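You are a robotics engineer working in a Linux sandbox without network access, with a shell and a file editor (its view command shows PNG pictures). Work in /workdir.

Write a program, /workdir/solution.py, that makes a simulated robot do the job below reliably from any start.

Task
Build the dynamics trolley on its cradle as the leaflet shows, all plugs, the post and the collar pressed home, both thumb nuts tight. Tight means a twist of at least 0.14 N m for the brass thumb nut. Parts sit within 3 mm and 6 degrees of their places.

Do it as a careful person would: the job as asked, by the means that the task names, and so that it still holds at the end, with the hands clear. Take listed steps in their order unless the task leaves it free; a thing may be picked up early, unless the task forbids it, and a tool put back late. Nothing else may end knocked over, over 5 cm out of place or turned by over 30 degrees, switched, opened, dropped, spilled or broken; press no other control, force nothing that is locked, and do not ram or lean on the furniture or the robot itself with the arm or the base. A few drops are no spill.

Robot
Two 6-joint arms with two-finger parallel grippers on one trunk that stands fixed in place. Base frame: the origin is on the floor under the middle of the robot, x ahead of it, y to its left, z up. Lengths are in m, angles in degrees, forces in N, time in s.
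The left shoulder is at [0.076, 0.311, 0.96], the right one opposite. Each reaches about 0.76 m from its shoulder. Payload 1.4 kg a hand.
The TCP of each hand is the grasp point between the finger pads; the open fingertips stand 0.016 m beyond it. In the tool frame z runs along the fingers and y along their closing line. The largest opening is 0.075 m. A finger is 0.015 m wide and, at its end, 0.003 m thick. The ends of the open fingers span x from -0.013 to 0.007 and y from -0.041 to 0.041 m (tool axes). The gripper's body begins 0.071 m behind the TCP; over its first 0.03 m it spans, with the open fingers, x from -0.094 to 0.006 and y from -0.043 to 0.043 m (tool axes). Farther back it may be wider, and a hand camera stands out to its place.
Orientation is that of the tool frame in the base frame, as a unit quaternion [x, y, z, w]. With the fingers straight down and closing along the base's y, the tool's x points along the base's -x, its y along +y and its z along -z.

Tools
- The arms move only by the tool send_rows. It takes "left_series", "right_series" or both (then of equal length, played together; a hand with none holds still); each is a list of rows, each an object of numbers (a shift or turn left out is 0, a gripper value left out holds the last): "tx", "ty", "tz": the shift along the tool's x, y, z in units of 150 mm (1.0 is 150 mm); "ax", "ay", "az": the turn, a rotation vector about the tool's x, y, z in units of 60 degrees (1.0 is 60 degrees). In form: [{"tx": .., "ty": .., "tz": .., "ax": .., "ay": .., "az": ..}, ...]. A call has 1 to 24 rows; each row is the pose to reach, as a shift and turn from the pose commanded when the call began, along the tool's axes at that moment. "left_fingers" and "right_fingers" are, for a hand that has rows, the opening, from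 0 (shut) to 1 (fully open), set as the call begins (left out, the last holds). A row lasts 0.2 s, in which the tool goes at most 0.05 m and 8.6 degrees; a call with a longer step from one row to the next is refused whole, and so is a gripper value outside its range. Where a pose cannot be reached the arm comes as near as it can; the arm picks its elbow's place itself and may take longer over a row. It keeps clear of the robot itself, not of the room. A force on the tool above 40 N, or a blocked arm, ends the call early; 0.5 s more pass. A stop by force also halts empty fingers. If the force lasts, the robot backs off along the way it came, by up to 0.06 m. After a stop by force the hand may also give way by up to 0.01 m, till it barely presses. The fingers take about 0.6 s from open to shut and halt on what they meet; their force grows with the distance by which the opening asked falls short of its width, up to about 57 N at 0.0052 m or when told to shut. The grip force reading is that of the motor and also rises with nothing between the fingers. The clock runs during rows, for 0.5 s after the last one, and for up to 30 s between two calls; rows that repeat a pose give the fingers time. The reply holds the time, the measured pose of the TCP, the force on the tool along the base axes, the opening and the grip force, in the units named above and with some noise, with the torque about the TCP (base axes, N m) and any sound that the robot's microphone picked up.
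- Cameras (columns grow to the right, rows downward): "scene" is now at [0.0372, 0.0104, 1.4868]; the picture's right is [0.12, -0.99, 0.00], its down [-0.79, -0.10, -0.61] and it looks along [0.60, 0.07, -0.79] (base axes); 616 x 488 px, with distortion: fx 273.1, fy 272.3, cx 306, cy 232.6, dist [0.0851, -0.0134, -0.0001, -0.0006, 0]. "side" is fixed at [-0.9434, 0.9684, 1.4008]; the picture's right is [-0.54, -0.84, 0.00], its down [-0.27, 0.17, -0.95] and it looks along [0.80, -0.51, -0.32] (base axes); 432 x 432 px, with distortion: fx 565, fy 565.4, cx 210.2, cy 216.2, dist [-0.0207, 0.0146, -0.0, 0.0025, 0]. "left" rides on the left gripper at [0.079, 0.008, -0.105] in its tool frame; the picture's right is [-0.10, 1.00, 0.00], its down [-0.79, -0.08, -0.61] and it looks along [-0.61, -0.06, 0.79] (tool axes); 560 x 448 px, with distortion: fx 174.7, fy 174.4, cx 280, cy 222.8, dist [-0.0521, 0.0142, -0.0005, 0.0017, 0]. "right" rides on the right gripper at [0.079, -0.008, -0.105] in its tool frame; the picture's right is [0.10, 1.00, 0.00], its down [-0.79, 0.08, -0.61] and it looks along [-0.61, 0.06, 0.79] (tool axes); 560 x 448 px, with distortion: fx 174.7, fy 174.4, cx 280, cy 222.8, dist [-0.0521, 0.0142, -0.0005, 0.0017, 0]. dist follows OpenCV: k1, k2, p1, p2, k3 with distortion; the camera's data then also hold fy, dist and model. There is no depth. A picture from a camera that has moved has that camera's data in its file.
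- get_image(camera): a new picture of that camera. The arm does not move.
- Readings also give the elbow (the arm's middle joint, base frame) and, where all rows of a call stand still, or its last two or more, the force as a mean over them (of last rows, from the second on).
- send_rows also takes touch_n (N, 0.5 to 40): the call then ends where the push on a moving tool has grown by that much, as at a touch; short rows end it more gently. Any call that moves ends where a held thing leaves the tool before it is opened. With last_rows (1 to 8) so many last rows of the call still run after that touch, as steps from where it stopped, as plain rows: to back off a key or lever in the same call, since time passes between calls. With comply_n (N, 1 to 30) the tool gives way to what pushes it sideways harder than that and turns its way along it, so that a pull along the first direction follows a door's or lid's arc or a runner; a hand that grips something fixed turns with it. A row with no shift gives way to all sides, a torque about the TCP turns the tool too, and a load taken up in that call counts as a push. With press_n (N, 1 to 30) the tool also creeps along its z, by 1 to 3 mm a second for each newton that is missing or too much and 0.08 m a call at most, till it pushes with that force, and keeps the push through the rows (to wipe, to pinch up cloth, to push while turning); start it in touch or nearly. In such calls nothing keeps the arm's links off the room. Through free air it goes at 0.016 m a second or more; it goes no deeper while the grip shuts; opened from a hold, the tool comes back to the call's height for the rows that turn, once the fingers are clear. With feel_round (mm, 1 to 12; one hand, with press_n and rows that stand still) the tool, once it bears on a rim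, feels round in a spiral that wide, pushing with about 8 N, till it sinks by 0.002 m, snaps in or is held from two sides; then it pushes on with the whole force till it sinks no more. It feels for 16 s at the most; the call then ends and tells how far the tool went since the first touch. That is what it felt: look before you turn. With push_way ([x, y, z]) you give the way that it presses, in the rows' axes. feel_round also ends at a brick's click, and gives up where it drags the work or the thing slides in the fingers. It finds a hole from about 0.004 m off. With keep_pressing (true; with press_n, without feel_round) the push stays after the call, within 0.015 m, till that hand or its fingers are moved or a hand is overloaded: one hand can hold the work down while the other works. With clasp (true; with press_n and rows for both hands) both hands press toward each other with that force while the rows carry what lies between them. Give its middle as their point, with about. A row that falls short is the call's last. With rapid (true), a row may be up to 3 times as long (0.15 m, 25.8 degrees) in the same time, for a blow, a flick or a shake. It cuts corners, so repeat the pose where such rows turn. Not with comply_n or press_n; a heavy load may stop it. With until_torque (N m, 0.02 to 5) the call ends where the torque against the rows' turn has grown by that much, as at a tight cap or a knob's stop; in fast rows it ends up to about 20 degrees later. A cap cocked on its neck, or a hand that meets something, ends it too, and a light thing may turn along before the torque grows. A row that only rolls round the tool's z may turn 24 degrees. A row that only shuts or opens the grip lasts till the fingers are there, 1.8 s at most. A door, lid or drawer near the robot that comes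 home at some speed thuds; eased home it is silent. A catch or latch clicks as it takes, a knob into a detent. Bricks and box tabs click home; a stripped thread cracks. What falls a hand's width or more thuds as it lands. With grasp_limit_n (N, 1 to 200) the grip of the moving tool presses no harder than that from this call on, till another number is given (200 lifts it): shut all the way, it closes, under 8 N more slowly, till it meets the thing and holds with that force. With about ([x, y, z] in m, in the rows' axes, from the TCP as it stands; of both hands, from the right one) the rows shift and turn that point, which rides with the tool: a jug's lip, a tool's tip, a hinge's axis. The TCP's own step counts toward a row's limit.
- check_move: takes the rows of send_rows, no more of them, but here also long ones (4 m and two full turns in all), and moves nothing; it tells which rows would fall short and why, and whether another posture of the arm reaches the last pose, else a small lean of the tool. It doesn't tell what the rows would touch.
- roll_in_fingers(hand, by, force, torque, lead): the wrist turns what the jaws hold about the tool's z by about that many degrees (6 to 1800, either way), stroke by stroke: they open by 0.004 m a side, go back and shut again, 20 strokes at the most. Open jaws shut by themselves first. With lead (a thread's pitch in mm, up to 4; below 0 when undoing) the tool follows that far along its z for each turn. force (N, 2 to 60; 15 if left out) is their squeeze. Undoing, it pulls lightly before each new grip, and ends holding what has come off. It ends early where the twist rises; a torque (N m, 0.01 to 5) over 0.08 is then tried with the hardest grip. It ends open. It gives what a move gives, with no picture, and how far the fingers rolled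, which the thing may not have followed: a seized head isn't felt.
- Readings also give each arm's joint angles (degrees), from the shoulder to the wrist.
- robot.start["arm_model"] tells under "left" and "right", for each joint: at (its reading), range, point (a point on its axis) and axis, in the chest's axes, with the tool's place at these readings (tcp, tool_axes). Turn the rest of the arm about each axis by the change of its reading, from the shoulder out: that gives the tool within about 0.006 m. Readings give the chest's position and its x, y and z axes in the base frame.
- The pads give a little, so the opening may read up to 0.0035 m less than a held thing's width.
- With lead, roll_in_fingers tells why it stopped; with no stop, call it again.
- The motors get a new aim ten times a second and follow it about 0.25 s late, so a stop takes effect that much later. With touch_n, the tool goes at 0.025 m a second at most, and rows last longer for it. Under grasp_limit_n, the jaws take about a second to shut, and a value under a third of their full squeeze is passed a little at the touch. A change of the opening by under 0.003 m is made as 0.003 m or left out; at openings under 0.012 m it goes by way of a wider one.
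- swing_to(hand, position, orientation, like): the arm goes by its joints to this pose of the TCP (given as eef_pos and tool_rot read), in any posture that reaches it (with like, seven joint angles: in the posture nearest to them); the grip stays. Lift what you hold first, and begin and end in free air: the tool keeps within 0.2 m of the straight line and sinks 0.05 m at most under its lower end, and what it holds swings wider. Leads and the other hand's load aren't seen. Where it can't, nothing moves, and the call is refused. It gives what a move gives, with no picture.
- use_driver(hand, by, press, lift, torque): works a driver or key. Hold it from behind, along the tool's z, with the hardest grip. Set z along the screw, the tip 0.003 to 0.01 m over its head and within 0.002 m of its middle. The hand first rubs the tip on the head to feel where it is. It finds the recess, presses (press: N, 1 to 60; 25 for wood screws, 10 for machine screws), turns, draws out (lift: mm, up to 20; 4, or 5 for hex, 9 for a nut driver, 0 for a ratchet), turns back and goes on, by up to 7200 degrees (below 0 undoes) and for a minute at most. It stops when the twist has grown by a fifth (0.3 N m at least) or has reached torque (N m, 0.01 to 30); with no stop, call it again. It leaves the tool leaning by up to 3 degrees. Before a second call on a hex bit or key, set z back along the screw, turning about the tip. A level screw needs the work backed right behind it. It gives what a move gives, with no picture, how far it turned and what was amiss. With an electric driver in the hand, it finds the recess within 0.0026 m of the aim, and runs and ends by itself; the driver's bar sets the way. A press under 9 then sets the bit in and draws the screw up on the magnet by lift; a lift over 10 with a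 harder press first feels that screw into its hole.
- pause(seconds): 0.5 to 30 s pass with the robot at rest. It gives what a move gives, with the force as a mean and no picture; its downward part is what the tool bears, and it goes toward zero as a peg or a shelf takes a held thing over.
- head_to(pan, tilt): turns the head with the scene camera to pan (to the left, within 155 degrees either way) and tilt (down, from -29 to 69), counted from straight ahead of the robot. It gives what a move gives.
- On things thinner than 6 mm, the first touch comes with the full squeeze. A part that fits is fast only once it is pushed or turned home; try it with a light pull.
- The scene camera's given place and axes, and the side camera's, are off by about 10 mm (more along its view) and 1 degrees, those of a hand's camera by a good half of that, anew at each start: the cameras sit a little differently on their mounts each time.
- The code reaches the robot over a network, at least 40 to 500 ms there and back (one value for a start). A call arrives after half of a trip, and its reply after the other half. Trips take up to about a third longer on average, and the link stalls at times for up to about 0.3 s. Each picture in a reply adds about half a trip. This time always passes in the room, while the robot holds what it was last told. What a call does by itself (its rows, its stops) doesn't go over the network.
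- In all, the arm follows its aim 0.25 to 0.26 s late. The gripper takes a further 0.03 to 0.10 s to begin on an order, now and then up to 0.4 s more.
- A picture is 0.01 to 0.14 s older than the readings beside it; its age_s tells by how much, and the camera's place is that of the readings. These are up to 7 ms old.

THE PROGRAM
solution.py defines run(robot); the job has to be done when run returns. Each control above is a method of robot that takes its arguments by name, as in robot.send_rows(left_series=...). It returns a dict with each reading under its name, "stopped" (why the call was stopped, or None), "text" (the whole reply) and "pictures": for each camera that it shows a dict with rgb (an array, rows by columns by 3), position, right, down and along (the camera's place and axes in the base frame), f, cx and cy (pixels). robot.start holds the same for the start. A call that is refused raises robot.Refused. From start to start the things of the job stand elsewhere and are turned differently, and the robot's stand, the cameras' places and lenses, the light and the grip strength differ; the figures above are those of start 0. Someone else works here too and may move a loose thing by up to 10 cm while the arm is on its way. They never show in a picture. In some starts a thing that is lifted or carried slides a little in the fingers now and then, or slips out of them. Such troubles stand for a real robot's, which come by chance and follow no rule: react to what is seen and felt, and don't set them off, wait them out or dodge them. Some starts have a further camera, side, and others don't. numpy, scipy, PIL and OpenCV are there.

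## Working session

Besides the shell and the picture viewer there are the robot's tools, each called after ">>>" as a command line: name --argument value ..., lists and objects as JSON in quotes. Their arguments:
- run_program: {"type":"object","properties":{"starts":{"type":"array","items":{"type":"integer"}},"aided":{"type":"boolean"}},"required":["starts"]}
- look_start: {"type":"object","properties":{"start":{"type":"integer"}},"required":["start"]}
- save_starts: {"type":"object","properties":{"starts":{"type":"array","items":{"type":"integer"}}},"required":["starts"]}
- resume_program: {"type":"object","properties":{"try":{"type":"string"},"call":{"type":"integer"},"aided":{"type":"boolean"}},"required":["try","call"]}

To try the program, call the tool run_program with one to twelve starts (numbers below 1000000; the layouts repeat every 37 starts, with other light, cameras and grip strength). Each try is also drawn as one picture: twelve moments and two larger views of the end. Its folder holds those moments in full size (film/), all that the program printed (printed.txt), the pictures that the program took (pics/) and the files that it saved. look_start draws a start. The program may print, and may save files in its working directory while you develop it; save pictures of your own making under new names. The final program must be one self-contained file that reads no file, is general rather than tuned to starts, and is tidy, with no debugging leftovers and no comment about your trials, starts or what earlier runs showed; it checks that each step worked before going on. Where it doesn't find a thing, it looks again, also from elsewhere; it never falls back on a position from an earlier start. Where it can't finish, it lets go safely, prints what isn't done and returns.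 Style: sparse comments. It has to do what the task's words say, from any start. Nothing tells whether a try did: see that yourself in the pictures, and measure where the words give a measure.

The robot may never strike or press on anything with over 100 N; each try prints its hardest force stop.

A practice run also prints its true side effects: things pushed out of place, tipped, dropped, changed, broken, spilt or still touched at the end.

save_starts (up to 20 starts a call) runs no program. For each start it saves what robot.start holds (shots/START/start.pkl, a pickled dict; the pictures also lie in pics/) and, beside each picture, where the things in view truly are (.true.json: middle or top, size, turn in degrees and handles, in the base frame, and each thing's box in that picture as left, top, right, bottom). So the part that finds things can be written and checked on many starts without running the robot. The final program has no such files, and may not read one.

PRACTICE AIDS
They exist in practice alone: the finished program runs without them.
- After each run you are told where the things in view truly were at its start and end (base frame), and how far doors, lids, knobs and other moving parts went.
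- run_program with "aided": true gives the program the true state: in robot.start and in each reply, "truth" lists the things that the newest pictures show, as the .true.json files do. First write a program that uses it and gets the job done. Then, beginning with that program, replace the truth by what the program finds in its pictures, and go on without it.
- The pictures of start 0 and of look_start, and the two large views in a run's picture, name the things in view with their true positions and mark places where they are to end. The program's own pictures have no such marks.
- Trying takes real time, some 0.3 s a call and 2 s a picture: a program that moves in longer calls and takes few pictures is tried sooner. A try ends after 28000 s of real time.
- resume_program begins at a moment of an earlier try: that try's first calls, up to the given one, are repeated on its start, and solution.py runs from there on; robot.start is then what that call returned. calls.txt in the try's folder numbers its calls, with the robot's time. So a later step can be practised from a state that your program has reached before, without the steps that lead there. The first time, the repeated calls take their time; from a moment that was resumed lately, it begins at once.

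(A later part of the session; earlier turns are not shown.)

```bash
cd /workdir && cat src/h_find.py
```

```text
class Finder(Cell):
    """Finds the cradle, the boards and the parts."""

    HEAD_POSES = ((0, 52), (20, 48), (-20, 48), (0, 62))

    def __init__(self, robot):
        super().__init__(robot)
        self.kinds, self.parts, self.boards, self.memories = make_kinds(), [], [], []
        self.cradle = self.add('cradle', cradle_shape(), self.table, np.eye(4))
        self.chassis = self.add('chassis', chassis_shape(), self.cradle, np.eye(4), (0.6, 0.6, 0.2), (0.1, 0.1, 0.5))
        for extras, places in BOARDS:
            board = self.add('board', Shape(BOARD, *extras), self.table, np.eye(4))
            board.place = None
            self.boards.append(board)
            for name, place in places:
                kind = self.kinds[name]
                part = self.add(name, kind.shape, board, place, (0.6, 0.6, 0.3), (0.4, 0.4, 0.5))
                part.kind, part.turned, part.tries = kind, 0, 0
                part.seated = part.snapped = part.forced = part.stuck = part.slid = False
                self.parts.append(part)
        self.knob = self.add('stand', self.kinds['stand'].shape, self.boards[1], at(0, -25, 22))
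        self.knob.kind = self.kinds['stand']

    def add(self, name, shape, parent, local, shift=0, degrees=0):
        body = Body(self.belief, name, shape, parent, local, np.zeros(6))
        body.loosen(spread(shift, degrees))
        body.found, body.rested, body.missed, body.failed = True, body.pose, [], []
        self.things.append(body)
        return body

    def family(self, body):
        return [body] + [member for child in self.things if child.parent is body for member in self.family(child)]

    def park(self):
        for hand in self.hands:
            if np.abs(hand.q - hand.home).max() > 0.1:
                self.travel(hand, hand.home)

    def overview(self, pan, tilt):
        self.call(self.robot.head_to, pan=pan, tilt=tilt)
        picture = self.take_picture(None)
        self.head.put(None, picture.stated, np.zeros(6))
        self.head.loosen(spread((8, 8, 15), 1.0), picture.stated)
        return picture

    def top_view(self, picture, camera, height):
        """Points in a level plane over the table, and their tones as under a neutral light."""
        grid = np.stack(np.meshgrid(np.arange(170, 900, 3.0), np.arange(-800, 800, 3.0), TABLE + height, indexing='ij'), -1)[:, :, 0]
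        local = apply(inv(camera.pose), grid)
        uv = picture.project(local)
        tones, seen = lookup(picture.tones(0.7), uv), picture.inside(uv) & (local[..., 2] > 0)
        middle = seen & (np.abs(grid[..., 0] - 520) < 220) & (np.abs(grid[..., 1]) < 650)
        tones = tones - np.median(tones[middle], 0) + tone(1.07 * np.array(GREY))
        return grid, np.where(seen[..., None], tones, 9)

    @staticmethod
    def spots(grid, likeness, size, count):
        """The middles of the best patches of about that size."""
        score = cv2.GaussianBlur(likeness.astype(np.float32), (0, 0), size / 10)
        for _ in range(count):
            k = np.unravel_index(score.argmax(), score.shape)
            if score[k] > 0.08:
                yield grid[k]
            score[norm(grid - grid[k]) < size] = 0

    def guess(self, picture, camera, body, poses, reach, blur):
        """Tries the body at each pose with level shifts within reach; returns the best scores and shifted poses."""
        bodies, scores, shifted = self.bodies(), np.zeros(len(poses)), list(poses)
        wanted = [bodies.index(b) for b in self.family(body)]
        for n, pose in enumerate(poses):
            body.local = inv(body.parent.pose) @ pose
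            outline = Outline(picture, camera.pose, [(b.shape, b.pose) for b in bodies], wanted, 2.0)
            if len(outline.uv) >= 10:
                pick = self.belief.random.permutation(len(outline.uv))[:160]
                slope = outline.slope[pick, :, :2]
                line = np.linspace(-reach, reach, min(int(reach * np.median(norm(slope)) / blur) * 2 + 3, 31))
                shifts = np.array(list(itertools.product(line, line)))
                uv = outline.uv[pick] + np.einsum('nij,kj->kni', slope, shifts)
                score = (outline.match(uv, blur, 1.2 * blur + 0.5, pick) - 0.15).sum(1) / np.sqrt(len(pick))
                scores[n], shifted[n] = score.max(), at(*shifts[score.argmax()]) @ pose
        body.local = inv(body.parent.pose) @ shifted[scores.argmax()]
        return scores, shifted

    def viewpoints(self, hand, point, distance, aside=-0.3):
        """Tool poses from which the hand's camera sees the point clear of the fingers, the sight lines, and their lengths."""
        heading = np.degrees(np.arctan2(*(point - hand.chain.points[0])[1::-1]))
        yaws = np.array([at(*point) @ turn(EZ, heading + a) for a in range(-100, 101, 20)])
        pitches = np.array([turn(EY, 180 - a) for a in range(-15, 106, 15)])
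        rolls = np.array([turn(EZ, a) for a in range(-120, 121, 30)])
        backs = np.array([at(*-hand.mount[:3, 3] - k * distance * unit(np.array([aside, 0, 1]))) for k in (1, 1.2, 1.45, 1.75, 2.1)])
        tools = (yaws[:, None, None, None] @ pitches[:, None, None] @ rolls[:, None] @ backs).reshape(-1, 4, 4)
        tools = tools[hand.room(tools) > 8]
        if len(tools):
            tools = tools[self.gaps(tools, hand_points(hand.name, hand.opening, False), 25) >= 25]
        sights = point - (tools @ hand.mount)[:, :3, 3]
        return tools, unit(sights), norm(sights)

    def view(self, hand, point, distance, choice=0):
        """Takes the camera to a viewpoint; each choice looks from another side."""
        tools, sights, lengths = self.viewpoints(hand, point, distance)
        costs = 50 * (lengths / distance + sights[:, 2]) + 0.15 * np.degrees(np.abs(hand.joints(tools) - hand.home)[:, 3:]).sum(1)
        for _ in range(choice if len(tools) else 0):
            costs += 100 * (sights @ sights[costs.argmin()] > 0.83)
        for T in tools[np.argsort(costs)]:
            if self.clearance(hand, [hand.joints(T)], 20)[0] >= 20:
                self.travel(hand, T)
                return True
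        return False

    def nearest_hands(self, point):
        return sorted(self.hands, key=lambda hand: norm(hand.chain.points[0] - point))

    def on_table(self):
        return [b for root in [self.cradle] + self.boards + self.parts if root.parent is self.table and root.found for b in self.family(root)]

    def surroundings(self, part):
        root = part
        while root.parent in self.things:
            root = root.parent
        if root is part and part.parent not in self.hands:
            return [b for b in self.on_table() if b is not part and norm(b.pose[:3, 3] - part.pose[:3, 3]) < 300]
        return [b for b in self.family(root) if b is not part]

    def showing(self, part, eyes):
        """How well a part's edges match the last pictures of some hands."""
        bodies, total, count = self.bodies(), 0, 0
        for eye in eyes:
            outline = Outline(eye.picture, eye.camera.pose, [(b.shape, b.pose) for b in bodies], [bodies.index(part)])
            if len(outline.uv):
                share = min(len(outline.uv), 60)
                total, count = total + share * outline.match().mean(), count + share
        return total / (count + 5)

    def locate(self, part, eyes, guesses, frame=None, trust=1):
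        """Fits a part to those pictures from one guess after another, till it shows well.

        A guess is a place and its doubt; trust is put in the first one."""
        before, best = self.belief.save(), (-np.inf, None, None)
        for n, (local, doubt) in enumerate(guesses):
            for order in itertools.permutations(eyes) if n else [eyes]:
                self.belief.restore(before)
                part.local = local
                part.loosen(doubt, frame)
                for eye in order:
                    self.belief.fit(eye.picture, eye.camera, self.bodies(), [part])
                score, jump = self.showing(part, eyes), norm((part.local - local)[:3] @ np.r_[part.shape.centre, 1])
                merit = score - 0.01 * jump - 0.03 * max(jump - 9, 0)
                merit -= 0.16 * trust / len(eyes) + 0.15 * (n > 2) if n else 0.01 * jump
                if merit > best[0]:
                    best = merit, score, self.belief.save()
            if best[0] > (0.63 if n < 2 else 0.2) and (n or trust):
                break
        self.belief.restore(best[2])
        return best[1]

    def find_fixtures(self):
        fixtures = [(self.cradle, BLUE, 45, 150)] + [(board, WOOD, 22, 260) for board in self.boards]
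        for pan, tilt in self.HEAD_POSES:
            picture = self.overview(pan, tilt)
            for body, *_ in fixtures:
                body.local = at(z=-2000)
            for body, colour, height, size in fixtures:
                grid, tones = self.top_view(picture, self.head, height)
                spots = self.spots(grid, likeness(tones, colour), size, 3)
                poses = [at(x, y, TABLE) @ turn(EZ, yaw) for x, y, _ in spots for yaw in range(-138, -40, 6)]
                self.guess(picture, self.head, body, poses, 36, 1.6)
                body.put(self.table, body.local, spread((25, 25, 0.2), (0.05, 0.05, 4)))
            scores = self.belief.see(picture, self.head, self.bodies(), self.on_table())
            if all(scores.get(body, 0) > 0.45 for body, *_ in fixtures):
                self.table.shape, self.room.shape = room_shapes(*self.cradle.pose[:2, 3])
                return scores
        raise Trouble('the cradle and the boards were not found')

    def look_over(self, hand, fixture):
        for choice in range(3):
            self.view(hand, fixture.middle, 270, choice)
            scores = self.look(hand, *self.family(fixture))
            if scores.get(fixture, 0) > 0.45:
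                return scores
        raise Trouble(f'the {hand.name} camera does not show the {fixture.name}')

    def survey(self):
        for hand in self.hands:
            self.swing(hand, hand.q)
        for hand in self.hands:
            self.travel(hand, hand.home)
        seen = self.find_fixtures()
        for hand, board in zip(self.hands, sorted(self.boards, key=lambda b: -b.pose[1, 3])):
            for fixture in (board, self.cradle):
                seen.update((body, max(score, seen.get(body, 0))) for body, score in self.look_over(hand, fixture).items())
            self.travel(hand, hand.home)
        for part in self.parts:
            if seen.get(part, 0) < 0.25:
                self.lose(part)
        for board in self.boards:
            board.place = inv(self.cradle.pose) @ board.pose

    def lose(self, part):
        """Takes a part out of the known scene, and keeps where it has last been and where it has last rested."""
        if part.found:
            part.near = part.middle
            part.rested = part.rested if part.parent in self.hands else part.pose
        part.put(self.table, at(z=-2000), np.zeros(6))
        part.found = False

    def memorise(self):
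        """Keeps the first and the latest picture of the table, against which a strayed part shows."""
        self.park()
        self.memories[1:] = [(self.overview(*self.HEAD_POSES[0]).tones(0.7), [body.pose for body in self.things])]

    def news(self, picture, tones, poses):
        """How much each pixel has darkened or changed its hue since such a picture, but for where known things have come or gone."""
        change = picture.tones(0.7) - tones
        change = np.clip(10 * norm(np.minimum(change - np.median(change, (0, 1)), (0, 9, 9))) - 0.4, 0, 1).astype(np.float32)
        known = [apply(hand.pose, hand_shape(hand.name, 90).corners) for hand in self.hands]
        for body, pose in zip(self.things, poses):
            known += [apply(T, body.shape.corners) for T in (pose, body.rested, body.pose) if norm((pose - body.pose)[:3, 3]) > 8]
        for corners in known:
            hull = cv2.convexHull(picture.project(apply(inv(self.head.pose), corners)).astype(np.int32))
            cv2.polylines(cv2.fillConvexPoly(change, hull, 0), [hull], True, 0, 5)
        return change

    def strange(self, picture, colour, memories):
        """Where on the table the head sees a change, or a small patch of a colour, that nothing known explains."""
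        grid, tones = self.top_view(picture, self.head, 18)
        eye = self.head.pose[:3, 3]
        colours = cast(eye, unit(grid - eye).reshape(-1, 3), [(b.shape, b.pose) for b in self.bodies()])[2].reshape(grid.shape)
        known = tone(cv2.GaussianBlur(np.abs(colours).astype(np.float32), (0, 0), 1))
        way = tone(np.array(colour)) - known
        share = np.clip(((tones - known) * way).sum(-1) / ((way ** 2).sum(-1) + 0.03), 0, 1.3)
        like = np.minimum(share, 1) * np.exp(-0.5 * (norm(tones - known - share[..., None] * way) / 0.2) ** 2)
        plain = (colours[..., 0] >= 0) & (self.table.shape.distance(apply(inv(self.table.pose), grid), 30) < 24)
        like = np.maximum(like - cv2.medianBlur((like * plain * 255).astype(np.uint8), 25) / 255, 0)
        if memories:
            change = np.mean([self.news(picture, *memory) for memory in memories], 0)
            like += 0.7 * lookup(change, picture.project(apply(inv(self.head.pose), grid)))[..., 0]
        return grid, like * plain

    def likely_spots(self, part):
        """The spots, on the head's sight lines, at which a lost part may be."""
        for n, (pan, tilt) in enumerate(self.HEAD_POSES):
            self.park()
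            picture = self.overview(pan, tilt)
            for board in self.boards:
                board.loosen(spread((12, 12, 0), (0, 0, 2)))
            self.belief.see(picture, self.head, self.bodies(), self.on_table())
            grid, like = self.strange(picture, part.kind.colour, [] if n else self.memories)
            like *= 0.3 + 0.7 * np.exp(-(norm((grid - part.near)[..., :2]) / 200) ** 4)
            spots = list(self.spots(grid, like, 30, 3))
            for k, reach in itertools.product(range(len(spots)), (2, 1.2) if part.kind.shape.radius > 40 else ()):
                spots[k] = np.average(grid, (0, 1), like ** 2 * (norm(grid - spots[k]) < reach * part.kind.shape.radius))
            eye, middle = self.head.pose[:3, 3], apply(part.rested, part.kind.shape.centre)
            spots.insert(1, eye + (middle - eye) * (grid[0, 0, 2] - eye[2]) / (middle[2] - eye[2]))
            yield from spots

    def floors(self, spot):
        """The places on the table, or on what stands there, over which the head would see a small thing at that spot."""
        sight = self.head.pose[:3, 3] - spot
        line = spot + np.arange(0, 96, 4.0)[:, None] * sight / sight[2]
        columns = line[:, None] - np.arange(0, 22.0)[:, None] * EZ
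        solid = self.gaps(np.eye(4), columns[:, :, None], 1) < 0.5
        found = [np.r_[spot[:2], self.table.pose[2, 3]]] if not solid[0, :15].any() else []
        for column, hits in zip(columns, solid):
            floor = column[hits.argmax()]
            if hits.argmax() > 4 and all(abs(floor[2] - other[2]) > 5 for other in found):
                found.append(floor)
        return np.array(found[:5] or [np.r_[spot[:2], TABLE + height] for height in (0, 22)])

    def inspect(self, part, spot):
        """Looks at a spot from several sides and puts the part there as it fits best; returns the evidence that it is there."""
        evidence = (self.trace_post if part.name == 'post' else self.trace)(part, self.nearest_hands(spot)[0], self.floors(spot))
        margin = np.r_[part.middle - self.table.shape.low[0], self.table.shape.high[0] - part.middle][[0, 1, 3, 4]].min()
        return (evidence - 0.2 * self.was_missed(part)) * (margin > 2)

    def trace(self, part, hand, floors):
        kind, size = part.kind, part.kind.shape.radius
        notch, middle = min(10, 500 / size), apply(part.rested, kind.shape.centre)
        poses = [at(*floor) @ turn(EZ, yaw) @ rest for floor in floors for rest in resting_poses(kind)
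                 if not (kind.plug and rest[2, 2] > 0.97 and floor[2] < TABLE + 5)
                 for yaw in np.arange(0, notch if kind.round and abs(rest[2, 2]) > 0.9 else 360, notch)]
        if norm(floors - middle).min() < size + 25:
            poses += [at(*middle) @ turn(EZ, k * notch / 2) @ at(*-middle) @ part.rested for k in range(-8, 9)]
        total, views = 0, []
        for second in (False, True):
            self.lose(part)
            point = apply(poses[0], kind.shape.centre) if second else floors.mean(0) + 10 * EZ
            if not self.view(hand, point, max(170, 2.2 * size), second + len(part.missed) % 3):
                return 0
            self.look(hand, *self.on_table())
            views.append((hand.picture, hand.camera.pose))
            reach, blur = (5, 1.0) if second else (max(22, 0.35 * size), 1.6)
            scores, poses = self.guess(hand.picture, hand.camera, part, poses, reach, blur)
            order = np.argsort(-(total + scores))[:50]
            total, poses = (total + scores)[order], [poses[k] for k in order]
        part.put(self.table, inv(self.table.pose) @ poses[0], spread((2, 2, 0.8), (1.5, 1.5, 5)))
        score = self.belief.see(hand.picture, hand.camera, self.bodies(), [part]).get(part, 0)
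        self.mind_pins(part, views)
        return 0.5 * score + 0.06 * total[0]

    def post_guesses(self, post, floors):
        """Middles and axes of the post as it may stand or lie thereabouts, or lean in one of its holes."""
        heights = np.unique(np.r_[floors[:, 2], self.table.pose[2, 3] + np.array([0, 22])].round())
        feet = np.array([(*floors.mean(0)[:2] + d, z) for d in itertools.product(range(-80, 81, 4), repeat=2) for z in heights])
        feet = feet[np.abs(self.gaps(np.eye(4), feet[:, None] + 2 * EZ, 4) - 2) < 1.1]
        ways = [(29.5, EZ)] + [(5.6, turn(EZ, yaw)[:3, 0]) for yaw in range(0, 180, 12)]
        guesses = [(feet + height * EZ, np.tile(axis, (len(feet), 1))) for height, axis in ways]
        axes = np.array([(turn(EZ, yaw) @ turn(EY, lean))[:3, 2] for lean in range(0, 41, 8) for yaw in range(0, 360, 15)])
        for mouth in (self.boards[1].pose @ dict(BOARDS[1][1])['post'], post.carrier.pose @ post.place):
            guesses += [(mouth[:3, 3] + out * axes, axes) for out in (16.5, 21.5, 26.5)]
        return map(np.vstack, zip(*guesses))

    def trace_post(self, post, hand, floors):
        """The shiny post has no sure edges, so it is fitted to what it covers in three views."""
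        self.lose(post)
        random, bodies, covers, point = self.belief.random, self.bodies(), [], floors.mean(0) + 15 * EZ
        for choice in range(3):
            if not self.view(hand, point, 160, choice + len(post.missed) % 2):
                return 0
            self.look(hand, *self.on_table())
            wanted = [bodies.index(body) for body in self.things + [self.table]]
            covers.append(Cover(hand.picture, hand.camera.pose, [(b.shape, b.pose) for b in bodies], wanted))
            middles, axes = self.post_guesses(post, floors)
            for size in (0, 2.5, 1.4, 0.8):
                if size:
                    middles, axes = np.repeat([middles, axes], 40, 1)
                    middles += random.normal(0, size, middles.shape) * (1, 1, 0)
                    axes = Rotation.from_rotvec(random.normal(0, size / 25, (len(axes), 1)) * EZ).apply(axes)
                    axes[(axes[:, 2] < 0.1) & (random.random(len(axes)) < 0.3)] *= -1
                each = np.array([cover.by_post(middles, axes, size > 0) for cover in covers])
                scores = each.mean(0) + np.sort(each, 0)[:2].mean(0)
                best = np.argsort(-scores)[:40]
                middles, axes = middles[best], axes[best]
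            point = middles[0] if scores.max() > 100 and norm(middles[0] - point) < 130 else point
        pose = at(*middles[0]) @ turn(unit(np.cross(EZ, axes[0])), np.degrees(np.arccos(min(axes[0, 2], 1)))) @ at(z=-16.5)
        post.put(self.table, inv(self.table.pose) @ pose, spread((1, 1, 0.6), 1))
        return scores.max() / 300

    @staticmethod
    def was_missed(part):
        """Whether the part could not be had where it is thought to be."""
        return any(norm(place - part.middle) < 25 for place in part.missed)

    def mind_pins(self, part, views):
        """A loose plug's block looks the same several ways round. Its shiny pins and eye, which show as faint streaks, tell which."""
        if part.name not in ('keeper', 'tow eye', 'buffer') or part.pose[2, 2] > 0.97:
            return
        shape, turns = part.shape, [np.eye(4), turn(EX, 180)]
        wires = [(middle + z * EZ, EZ) for middle in shape.centres[-4::2] for z in range(-4, 2)]
        if part.name == 'tow eye':
            wires += [(shape.centres[1] + 6 * R[:3, 0], R[:3, 1]) for R in (turn(EZ, a) for a in range(80, 281, 20))]
            turns = [T @ turn(EY, a) for T in turns for a in range(0, 360, 90)]
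        places, ways = np.array(wires).swapaxes(0, 1)

        def evidence(local):
            pose, total = part.parent.pose @ local, 0
            if apply(pose, shape.corners)[:, 2].min() < apply(part.pose, shape.corners)[:, 2].min() - 2:
                return -np.inf
            points, scene = apply(pose, places), [(shape, pose)] + [(b.shape, b.pose) for b in self.things if b is not part]
            for picture, camera in views:
                sights = unit(points - camera[:3, 3])
                body, solid, _ = cast(camera[:3, 3], sights, scene)
                lines = points[:, None] + unit(np.cross(sights, ways @ pose[:3, :3].T))[:, None] * np.arange(-5, 6)[:, None]
                tones = lookup(picture.tones(0.5), picture.project(apply(inv(camera), lines)))[..., 0]
                streaks = np.abs(tones - np.linspace(tones[:, 0], tones[:, -1], 11, axis=1))[:, 2:-2].max(1)
                clear = (body == 0) & (solid > 0) & (np.abs(tones[:, 0] - tones[:, -1]) < 0.3)
                total += (np.minimum(streaks, 0.35) - 0.11) @ clear
            return total

        best = max((part.local @ at(*shape.centres[0]) @ T @ at(*-shape.centres[0]) for T in turns), key=evidence)
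        if angle(best, part.local) > 45:
            part.put(part.parent, best, spread((1, 1, 0.6), (1.5, 1.5, 2)))

    def search(self, part):
        """Inspects one likely spot after another; returns the hand that has found the part."""
        self.lose(part)
        tried, sure = [], max(part.kind.shows, 0.1) + 0.35

        def is_at(spot, least):
            evidence = self.inspect(part, spot)
            tried.append((evidence, spot))
            if evidence <= least:
                self.lose(part)
            part.found = evidence > least
            return part.found

        for spot in self.likely_spots(part):
            if all(norm(spot - other) > 15 for _, other in tried) and is_at(spot, sure):
                return self.nearest_hands(spot)[0]
        evidence, spot = max(tried, key=lambda entry: entry[0], default=(0, None))
        if evidence > sure - 0.15 and is_at(spot, sure - 0.2):
            return self.nearest_hands(spot)[0]
        raise Trouble(f'the {part.name} was not found')

    def refind(self, part):
        """Looks from two sides whether a part is about where it should be, and searches for it if not; returns the hand that looked."""
        doubts = sum((part.parent is self.table, self.was_missed(part), (part.kind.shows < 0) * (1 + (part.parent is not part.carrier))))
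        if part.found and doubts < 2:
            part.loosen(spread((3, 3, 2), 5))
            point = part.middle
            hand, scores, views = self.nearest_hands(point)[0], [], []
            for choice in range(2):
                if self.view(hand, point, 170, choice):
                    scores.append(self.look(hand, *self.surroundings(part), part).get(part, 0))
                    views.append((hand.picture, hand.camera.pose))
            if scores and max(scores) > part.kind.shows + 0.2 and np.mean(scores) > part.kind.shows + 0.08:
                self.mind_pins(part, views)
                return hand
        return self.search(part)


def resting_poses(kind):
    """The ways in which a part can lie on a level surface, with its middle over the origin."""
    hard = [s for s in kind.shape.solids if s.hard]
    middle = np.average([s.corners.mean(0) for s in hard], 0, [s.hull.volume for s in hard])
    planes = Solid(np.vstack([s.corners for s in hard]), None).planes
    heights = -(planes[:, :3] @ middle + planes[:, 3])
    poses, downs = [], []
    for k in np.argsort(heights):
        down = planes[k, :3]
        stable = (planes[:, :3] @ (middle + heights[k] * down) + planes[:, 3]).max() < 0.01
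        if stable and all((kind.same[:, :3, :3] @ other @ down).max() < 0.97 for other in downs):
            downs.append(down)
            T = np.eye(4)
            side = unit(np.cross(down, (0.36, 0.48, 0.8)))
            T[:3, :3] = side, np.cross(side, down), -down
            poses.append(at(z=heights[k]) @ T @ at(*-middle))
    return poses
```

```bash
cd /workdir && cat src/b_models.py
```

```text
GREY, WOOD, PLATE, BROWN = (140, 140, 129), (164, 129, 86), (60, 60, 60), (112, 76, 46)
BLUE, WHITE, RED, GREEN = (33, 58, 106), (212, 208, 202), (168, 45, 36), (50, 107, 62)
YELLOW, BRASS, BLACK, IRON = (185, 146, 40), (145, 113, 45), (40, 39, 41), (66, 65, 70)
STEEL, ALLOY, FINGER, WALL = (160, 157, 155), (150, 148, 152), (66, 63, 62), (220, 215, 210)
BOTH = (-1, 1)
TABLE = 740.0


def pins(*places):
    return [rod(2, place, span, 2, (124, 123, 121), tip, shade=0.12, glint=0.75)
            for place in places for span, tip in (((-7, 0), 2), ((-7, -10), 0.7))]


def room_shapes(x, y):
    """The table top and what stands around it, for a cradle at x, y."""
    top = box((x - 243, x + 555), (y - 733, y + 800), (-30, 0), GREY, drawn=False)
    others = [box((-400, 163), 420, (600, 885), (70, 68, 70), drawn=False),
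              box((-500, 2500), 2500, (-10, 0), (80, 80, 82), drawn=False),
              box((x + 560, x + 570), 2500, (0, 2500), WALL, drawn=False),
              box((-500, 1300), (y - 745, y - 733), (0, 2500), WALL, drawn=False),
              box((-500, 1300), (2000, 2010), (0, 2500), WALL, drawn=False),
              Solid([(x + d, y + s * 270, TABLE + z) for d, z in ((165, 0), (330, 0), (230, 260), (330, 260)) for s in BOTH],
                    (215, 208, 195), drawn=False),
              box((x + 25, x + 285), (y + 495, y + 780), (TABLE, TABLE + 50), None)]
    return Shape(top), Shape(*others)


def cradle_shape():
    solids = [box(147.7, 58.5, (0, 15.5), PLATE), box(130, 24.6, (15.5, 35.1), BROWN)]
    for s in BOTH:
        solids.append(box((s * 130.5, s * 138.7), 24.6, (15.5, 39.2), BROWN))
        solids += [box((s * 37.5, s * 52.6), (t * 29.5, t * 36.5), (15.5, 39.2), BROWN) for t in BOTH]
    return Shape(*solids)


def chassis_shape():
    solids = [box(130, 29, (35.1, 38.8), BLUE)]
    for s, end, shade in ((-1, WHITE, (85, 82, 76)), (1, RED, (75, 12, 12))):
        solids += [box((s * 110, s * 130), 29, (38.8, 50.7), end), box(84.6, (s * 24.1, s * 29), (38.8, 50.7), BLUE),
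                   rod(2, (s * 52, 0), (38.8, 65), 8, BLUE), rod(2, (s * 52, 0), (65, 82.7), 3, STEEL),
                   box((s * 31, s * 33.3), 17.8, (38.8, 47), BLUE, drawn=False)]
        for t in BOTH:
            x, wall = s * 88 + t * 12.5, (t * 24.1, t * 29)
            solids += [box((x - 7.2, x + 7.2), 8.6, (38.8, 49.2), BLUE), hole(x, 0, 49.2, 2.7, (8, 13, 26)),
                       hole(s * 120, t * 9, 50.7, 2.7, shade), box((s * 91.4, s * 110), wall, (38.8, 50.7), BLUE),
                       box((s * 84.6, s * 91.4), wall, (38.8, 43.7), (185, 182, 176)),
                       box((s * 13, s * 31), (t * 15.6, t * 17.8), (38.8, 47), BLUE, drawn=False)]
    return Shape(*solids)


@functools.lru_cache(64)
def hand_shape(hand, opening):
    """The gripper in its tool frame, with its camera and wrist."""
    levels = [(16, 5.8, -4.7, -0.25, 2.4), (6, 6.2, -15.6, -0.05, 3.9), (-4, 5, -23.7, 0.2, 6.5),
              (-16, 6.5, -35.4, 1.1, 8.6), (-30, 6, -47, 1.7, 15), (-50, 6.5, -80, 2, 28)]
    side = 7.8 if hand == 'left' else -7.8
    solids = [box((-94, 7), 44, (-102, -57), None), rod(2, (-44, 0), (-205, -102), 33, None),
              box((-12, 74), (side - 5, side + 5), (-120, -109), None),
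              box((73, 100), (side - 13, side + 13), (-129, -106), None)]
    for s in BOTH:
        rings = [[(x, s * (opening / 2 + y), z) for x, y in ((front, face), (front, out), (back, face), (back, 0.4 * face + 0.6 * out))]
                 for z, front, back, face, out in levels]
        solids += [Solid(rings[k] + rings[k + 1], FINGER, drawn=k < 4) for k in range(5)]
        solids.append(box((-92, 7), (s * (opening / 2 + 2), s * (opening / 2 + 29)), (-70, -50), None))
    return Shape(*solids)


@functools.lru_cache(None)
def hand_skin(hand, fine):
    """Points on the shut gripper, and the side to which each goes as it opens."""
    shape = hand_shape(hand, 20)
    frame, fingers = Shape(*shape.solids[:4]), Shape(*shape.solids[4:])
    if fine:
        tips, rest = fingers.skin(2.5), fingers.skin(6)
        points = [frame.skin(11), tips[tips[:, 2] > -6], rest[rest[:, 2] <= -6]]
    else:
        corners = np.unique(fingers.corners, axis=0)
        points = [Shape(shape.solids[0], shape.solids[3]).corners, corners[np.isin(corners[:, 2], (16, 6, -16, -50))]]
    side = np.r_[np.zeros(len(points[0])), np.sign(np.vstack(points[1:])[:, 1])][:, None] * EY
    return np.vstack(points) - 10 * side, side


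def hand_points(hand, opening, fine=True):
    points, side = hand_skin(hand, fine)
    return points + side * np.asarray(opening)[..., None, None] / 2


class Kind:
    """A sort of part. holds: (pose, half sizes, axes along which the fingers may close).

    turns: how many turns about z leave it unchanged. weight is in N. shows: the least score that it has in a picture.
    corner: the slopes along x and y with which it is lowered. poke: the opening of fingers that press on its top.
    falls: the height over its seat from which it slides home by itself. play: how far off its seat it still goes in.
    row: half the span of a plug's pins along x and y. spared: further room that the fingers keep out of.
    """

    def __init__(self, solids, holds, turns, pressed=False, play=0.6, weight=0.15, flips=False, shows=0.25,
                 corner=(0, 0), poke=0, falls=2, thin=False, row=np.inf, spared=()):
        self.shape, self.bulk = Shape(*solids), Shape(*solids, *spared)
        self.holds, self.pressed, self.play, self.weight, self.falls = holds, pressed, play, weight, falls
        self.round, self.flips, self.shows, self.thin, self.row = turns > 2, flips, shows, thin, row
        self.plug = pressed and not self.round
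        self.same = np.array([turn(EZ, 360 * k / turns) @ turn(EX, 180 * f) for f in range(1 + flips) for k in range(turns)])
        self.colour, self.corner, self.poke = solids[0].colour, np.r_[corner, 0], poke

    def rocked(self, x, y):
        """The turn that takes the corner on those sides down."""
        return step(np.r_[0, 0, 0, np.cross(EZ, self.corner * (x, y, 0))])

    def grips(self):
        return make_grips(self)


def disc(radius, height, bore, colour, shade, **kw):
    solids = [rod(2, (0, 0), (0, height), radius, colour), hole(0, 0, height, bore, shade)]
    return Kind(solids, [(at(z=height / 2), (0, radius, height / 2), 'y')], 24, **kw)


def make_kinds():
    plug = pins((0, -9), (0, 9))
    block = [(at(0, y, 8.8), (8.7, 7.7, 8.8), 'x') for y in (-8, 8)] + [(at(z=8.8), (8.7, 15.7, 8.8), 'xy')]
    wheels = [rod(2, (0, 0), (-36.5, 36.5), 2.4, (135, 130, 128))]
    for s in BOTH:
        wheels += [rod(2, (0, 0), (s * 36.5, s * 43.8), 23, BLACK), rod(2, (0, 0), (s * 36.4, s * 43.9), 19.8, (190, 183, 172)),
                   rod(2, (0, 0), (s * 31, s * 36.5), 5, (180, 173, 162), drawn=False)]
    deck = [box(105, 27, (0, 6.2), ALLOY), rod(2, (0, 0), (6.2, 13.8), 12.8, BLACK), hole(0, 0, 13.8, 4, (12, 12, 12)),
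            box((-100, -80), 20, (6.2, 11), GREEN)]
    for s in BOTH:
        deck += [hole(s * 52, 0, 6.2, 3.3, (60, 55, 52)), hole(-90, s * 9, 11, 2.5, (18, 50, 25))]
    boss = [(turn(EZ, yaw) @ at(z=10), (12.8, 0, 3.8), 'x') for yaw in range(-60, 61, 15)]
    ring = rod(2, (-18, 0), (7.9, 10.1), 8, None)
    return {
        'wheel set': Kind(wheels, [(at(z=16.5), (0, 2.4, 8), 'y'), (at(z=40.1), (0, 23, 3.6), 'y'),
                                   (at(15, 0, 40.1), (7, 10, 3.7), 'z')], 24, weight=0.4, flips=True),
        'ballast': Kind([box(30, 15, (0, 20), IRON)], [(at(z=10), (30, 15, 10), 'xy')], 2, weight=2.6, corner=(0.05, 0.1)),
        'keeper': Kind([box(19.8, 8.6, (0, 14), YELLOW)] + pins((-12.5, 0), (12.5, 0)),
                       [(at(z=7), (19.8, 8.6, 7), 'xyz'), (at(11, 0, 7), (8.8, 8.6, 7), 'y')], 2, True, 0.75, row=(12.5, 0)),
        'tow eye': Kind([box(8.7, 15.7, (0, 17.6), WHITE, shade=0.3), ring] + plug, block, 1, True, 0.75, row=(0, 9),
                        spared=[rod(2, (-18, 0), (7, 11), 8.8, None)]),
        'buffer': Kind([box(8.7, 15.7, (0, 17.6), RED), rod(0, (0, 9), (8.7, 18), 3.8, STEEL),
                        rod(0, (0, 9), (18, 27.3), 7.8, BLACK)] + plug, block, 1, True, 0.75, row=(0, 9)),
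        'deck': Kind(deck, [(at(z=3.1), (15, 27, 3.1), 'y'), *boss], 1, weight=1.5),
        'nut': Kind([rod(2, (0, 0), (4, 14), 10.8, BRASS), rod(2, (0, 0), (0, 4), 7, BRASS), hole(0, 0, 14, 3.2, (45, 30, 10))],
                    [(at(z=9), (0, 10.5, 5), 'y')], 24),
        'post': Kind([rod(2, (0, 0), span, radius, (128, 124, 122), shiny=True) for span, radius in (((0, 46), 5.6), ((-13, 0), 3.8))],
                     [(at(z=30), (0, 5.6, 15), 'y')], 24, True, shows=-1),
        'brass mass': disc(24, 7, 6.5, BRASS, (110, 85, 55), weight=1, falls=10),
        'red mass': disc(24, 11, 6.5, RED, (80, 25, 20), weight=1, falls=10),
        'clip': Kind([box(9.6, 13.8, (0, 15.4), GREEN), box(14.8, 7, (12, 31.8), GREEN)] + plug,
                     [(at(z=23), (14.8, 7, 8.8), 'xy'), (at(z=7.5), (9.6, 13.8, 7.5), 'xy')], 2, True, 0.75, row=(0, 9),
                     spared=[box(9.6, 13.8, (15, 18), None)]),
        'collar': disc(12, 14, 6.4, (52, 51, 54), (20, 18, 17), pressed=True, poke=15),
        'card': Kind([box(45, 1, (0, 25.8), BLACK)] + [box((s * 20.2, s * 45), 1, (25.8, 55), BLACK) for s in BOTH],
                     [(at(32.6, 0, 42), (12.4, 1, 13), 'y'), (at(z=19), (18, 1, 6.8), 'y')], 2, falls=8, thin=True),
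        'stand': Kind([rod(2, (0, 0), span, radius, WOOD, drawn=False) for span, radius in (((0, 10), 12), ((10, 16), 4.7))],
                      [(at(z=5), (0, 12, 5), 'y')], 24, shows=-1),
    }


ON_ITS_WHEELS = turn(EX, 90)
BOARD = box(125, 140, (0, 22), WOOD)
BOARDS = [
    ([box((s * 60, s * 85), (76, 124), (22, 32), WOOD, drawn=False) for s in BOTH]
     + [hole(83 + s * 12.5, y, 22, 3.3, (55, 38, 20)) for s in BOTH for y in (-105, -45)],
     [('deck', at(0, 100, 32)), ('ballast', at(-60, 35, 22)), ('wheel set', at(-76, -75, 45) @ ON_ITS_WHEELS),
      ('wheel set', at(2, -75, 45) @ ON_ITS_WHEELS), ('keeper', at(83, -45, 22)), ('keeper', at(83, -105, 22))]),
    ([box(30, (110 + s * 1.5, 110 + s * 9), (22, 34), (160, 120, 78)) for s in BOTH],
     [('card', at(0, 110, 22)), ('clip', at(-85, 45, 22)), ('tow eye', at(-5, 45, 22)), ('buffer', at(65, 45, 22)),
      ('brass mass', at(-80, -25, 32)), ('brass mass', at(0, -25, 32)), ('red mass', at(80, -25, 32)),
      ('nut', at(-85, -100, 22)), ('nut', at(-20, -100, 22)), ('collar', at(35, -100, 22)), ('post', at(85, -100, 22))]),
]
# The leaflet's steps: the part, what carries it, its place there, and its way from the first touch to that place.
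STEPS = [
    ('wheel set', 'chassis', at(88, 0, 46.2) @ ON_ITS_WHEELS, 8), ('wheel set', 'chassis', at(-88, 0, 46.2) @ ON_ITS_WHEELS, 8),
    ('ballast', 'chassis', at(0, 0, 38.8), 8),
    ('keeper', 'chassis', at(88, 0, 49.2), 10), ('keeper', 'chassis', at(-88, 0, 49.2), 10),
    ('tow eye', 'chassis', at(-120, 0, 50.7), 10), ('buffer', 'chassis', at(120, 0, 50.7), 10),
    ('deck', 'chassis', at(0, 0, 65), 17.7),
    ('nut', 'chassis', at(-52, 0, 77), 5.8), ('nut', 'chassis', at(52, 0, 77), 5.8),
    ('post', 'deck', at(0, 0, 13.8), 13),
    ('brass mass', 'deck', at(0, 0, 13.8), 46), ('brass mass', 'deck', at(0, 0, 20.8), 39), ('red mass', 'deck', at(0, 0, 27.8), 32),
    ('clip', 'deck', at(-90, 0, 11), 10), ('collar', 'deck', at(0, 0, 38.8), 21),
    ('card', 'clip', at(0, 0, 15.4), 16.4),
]
```

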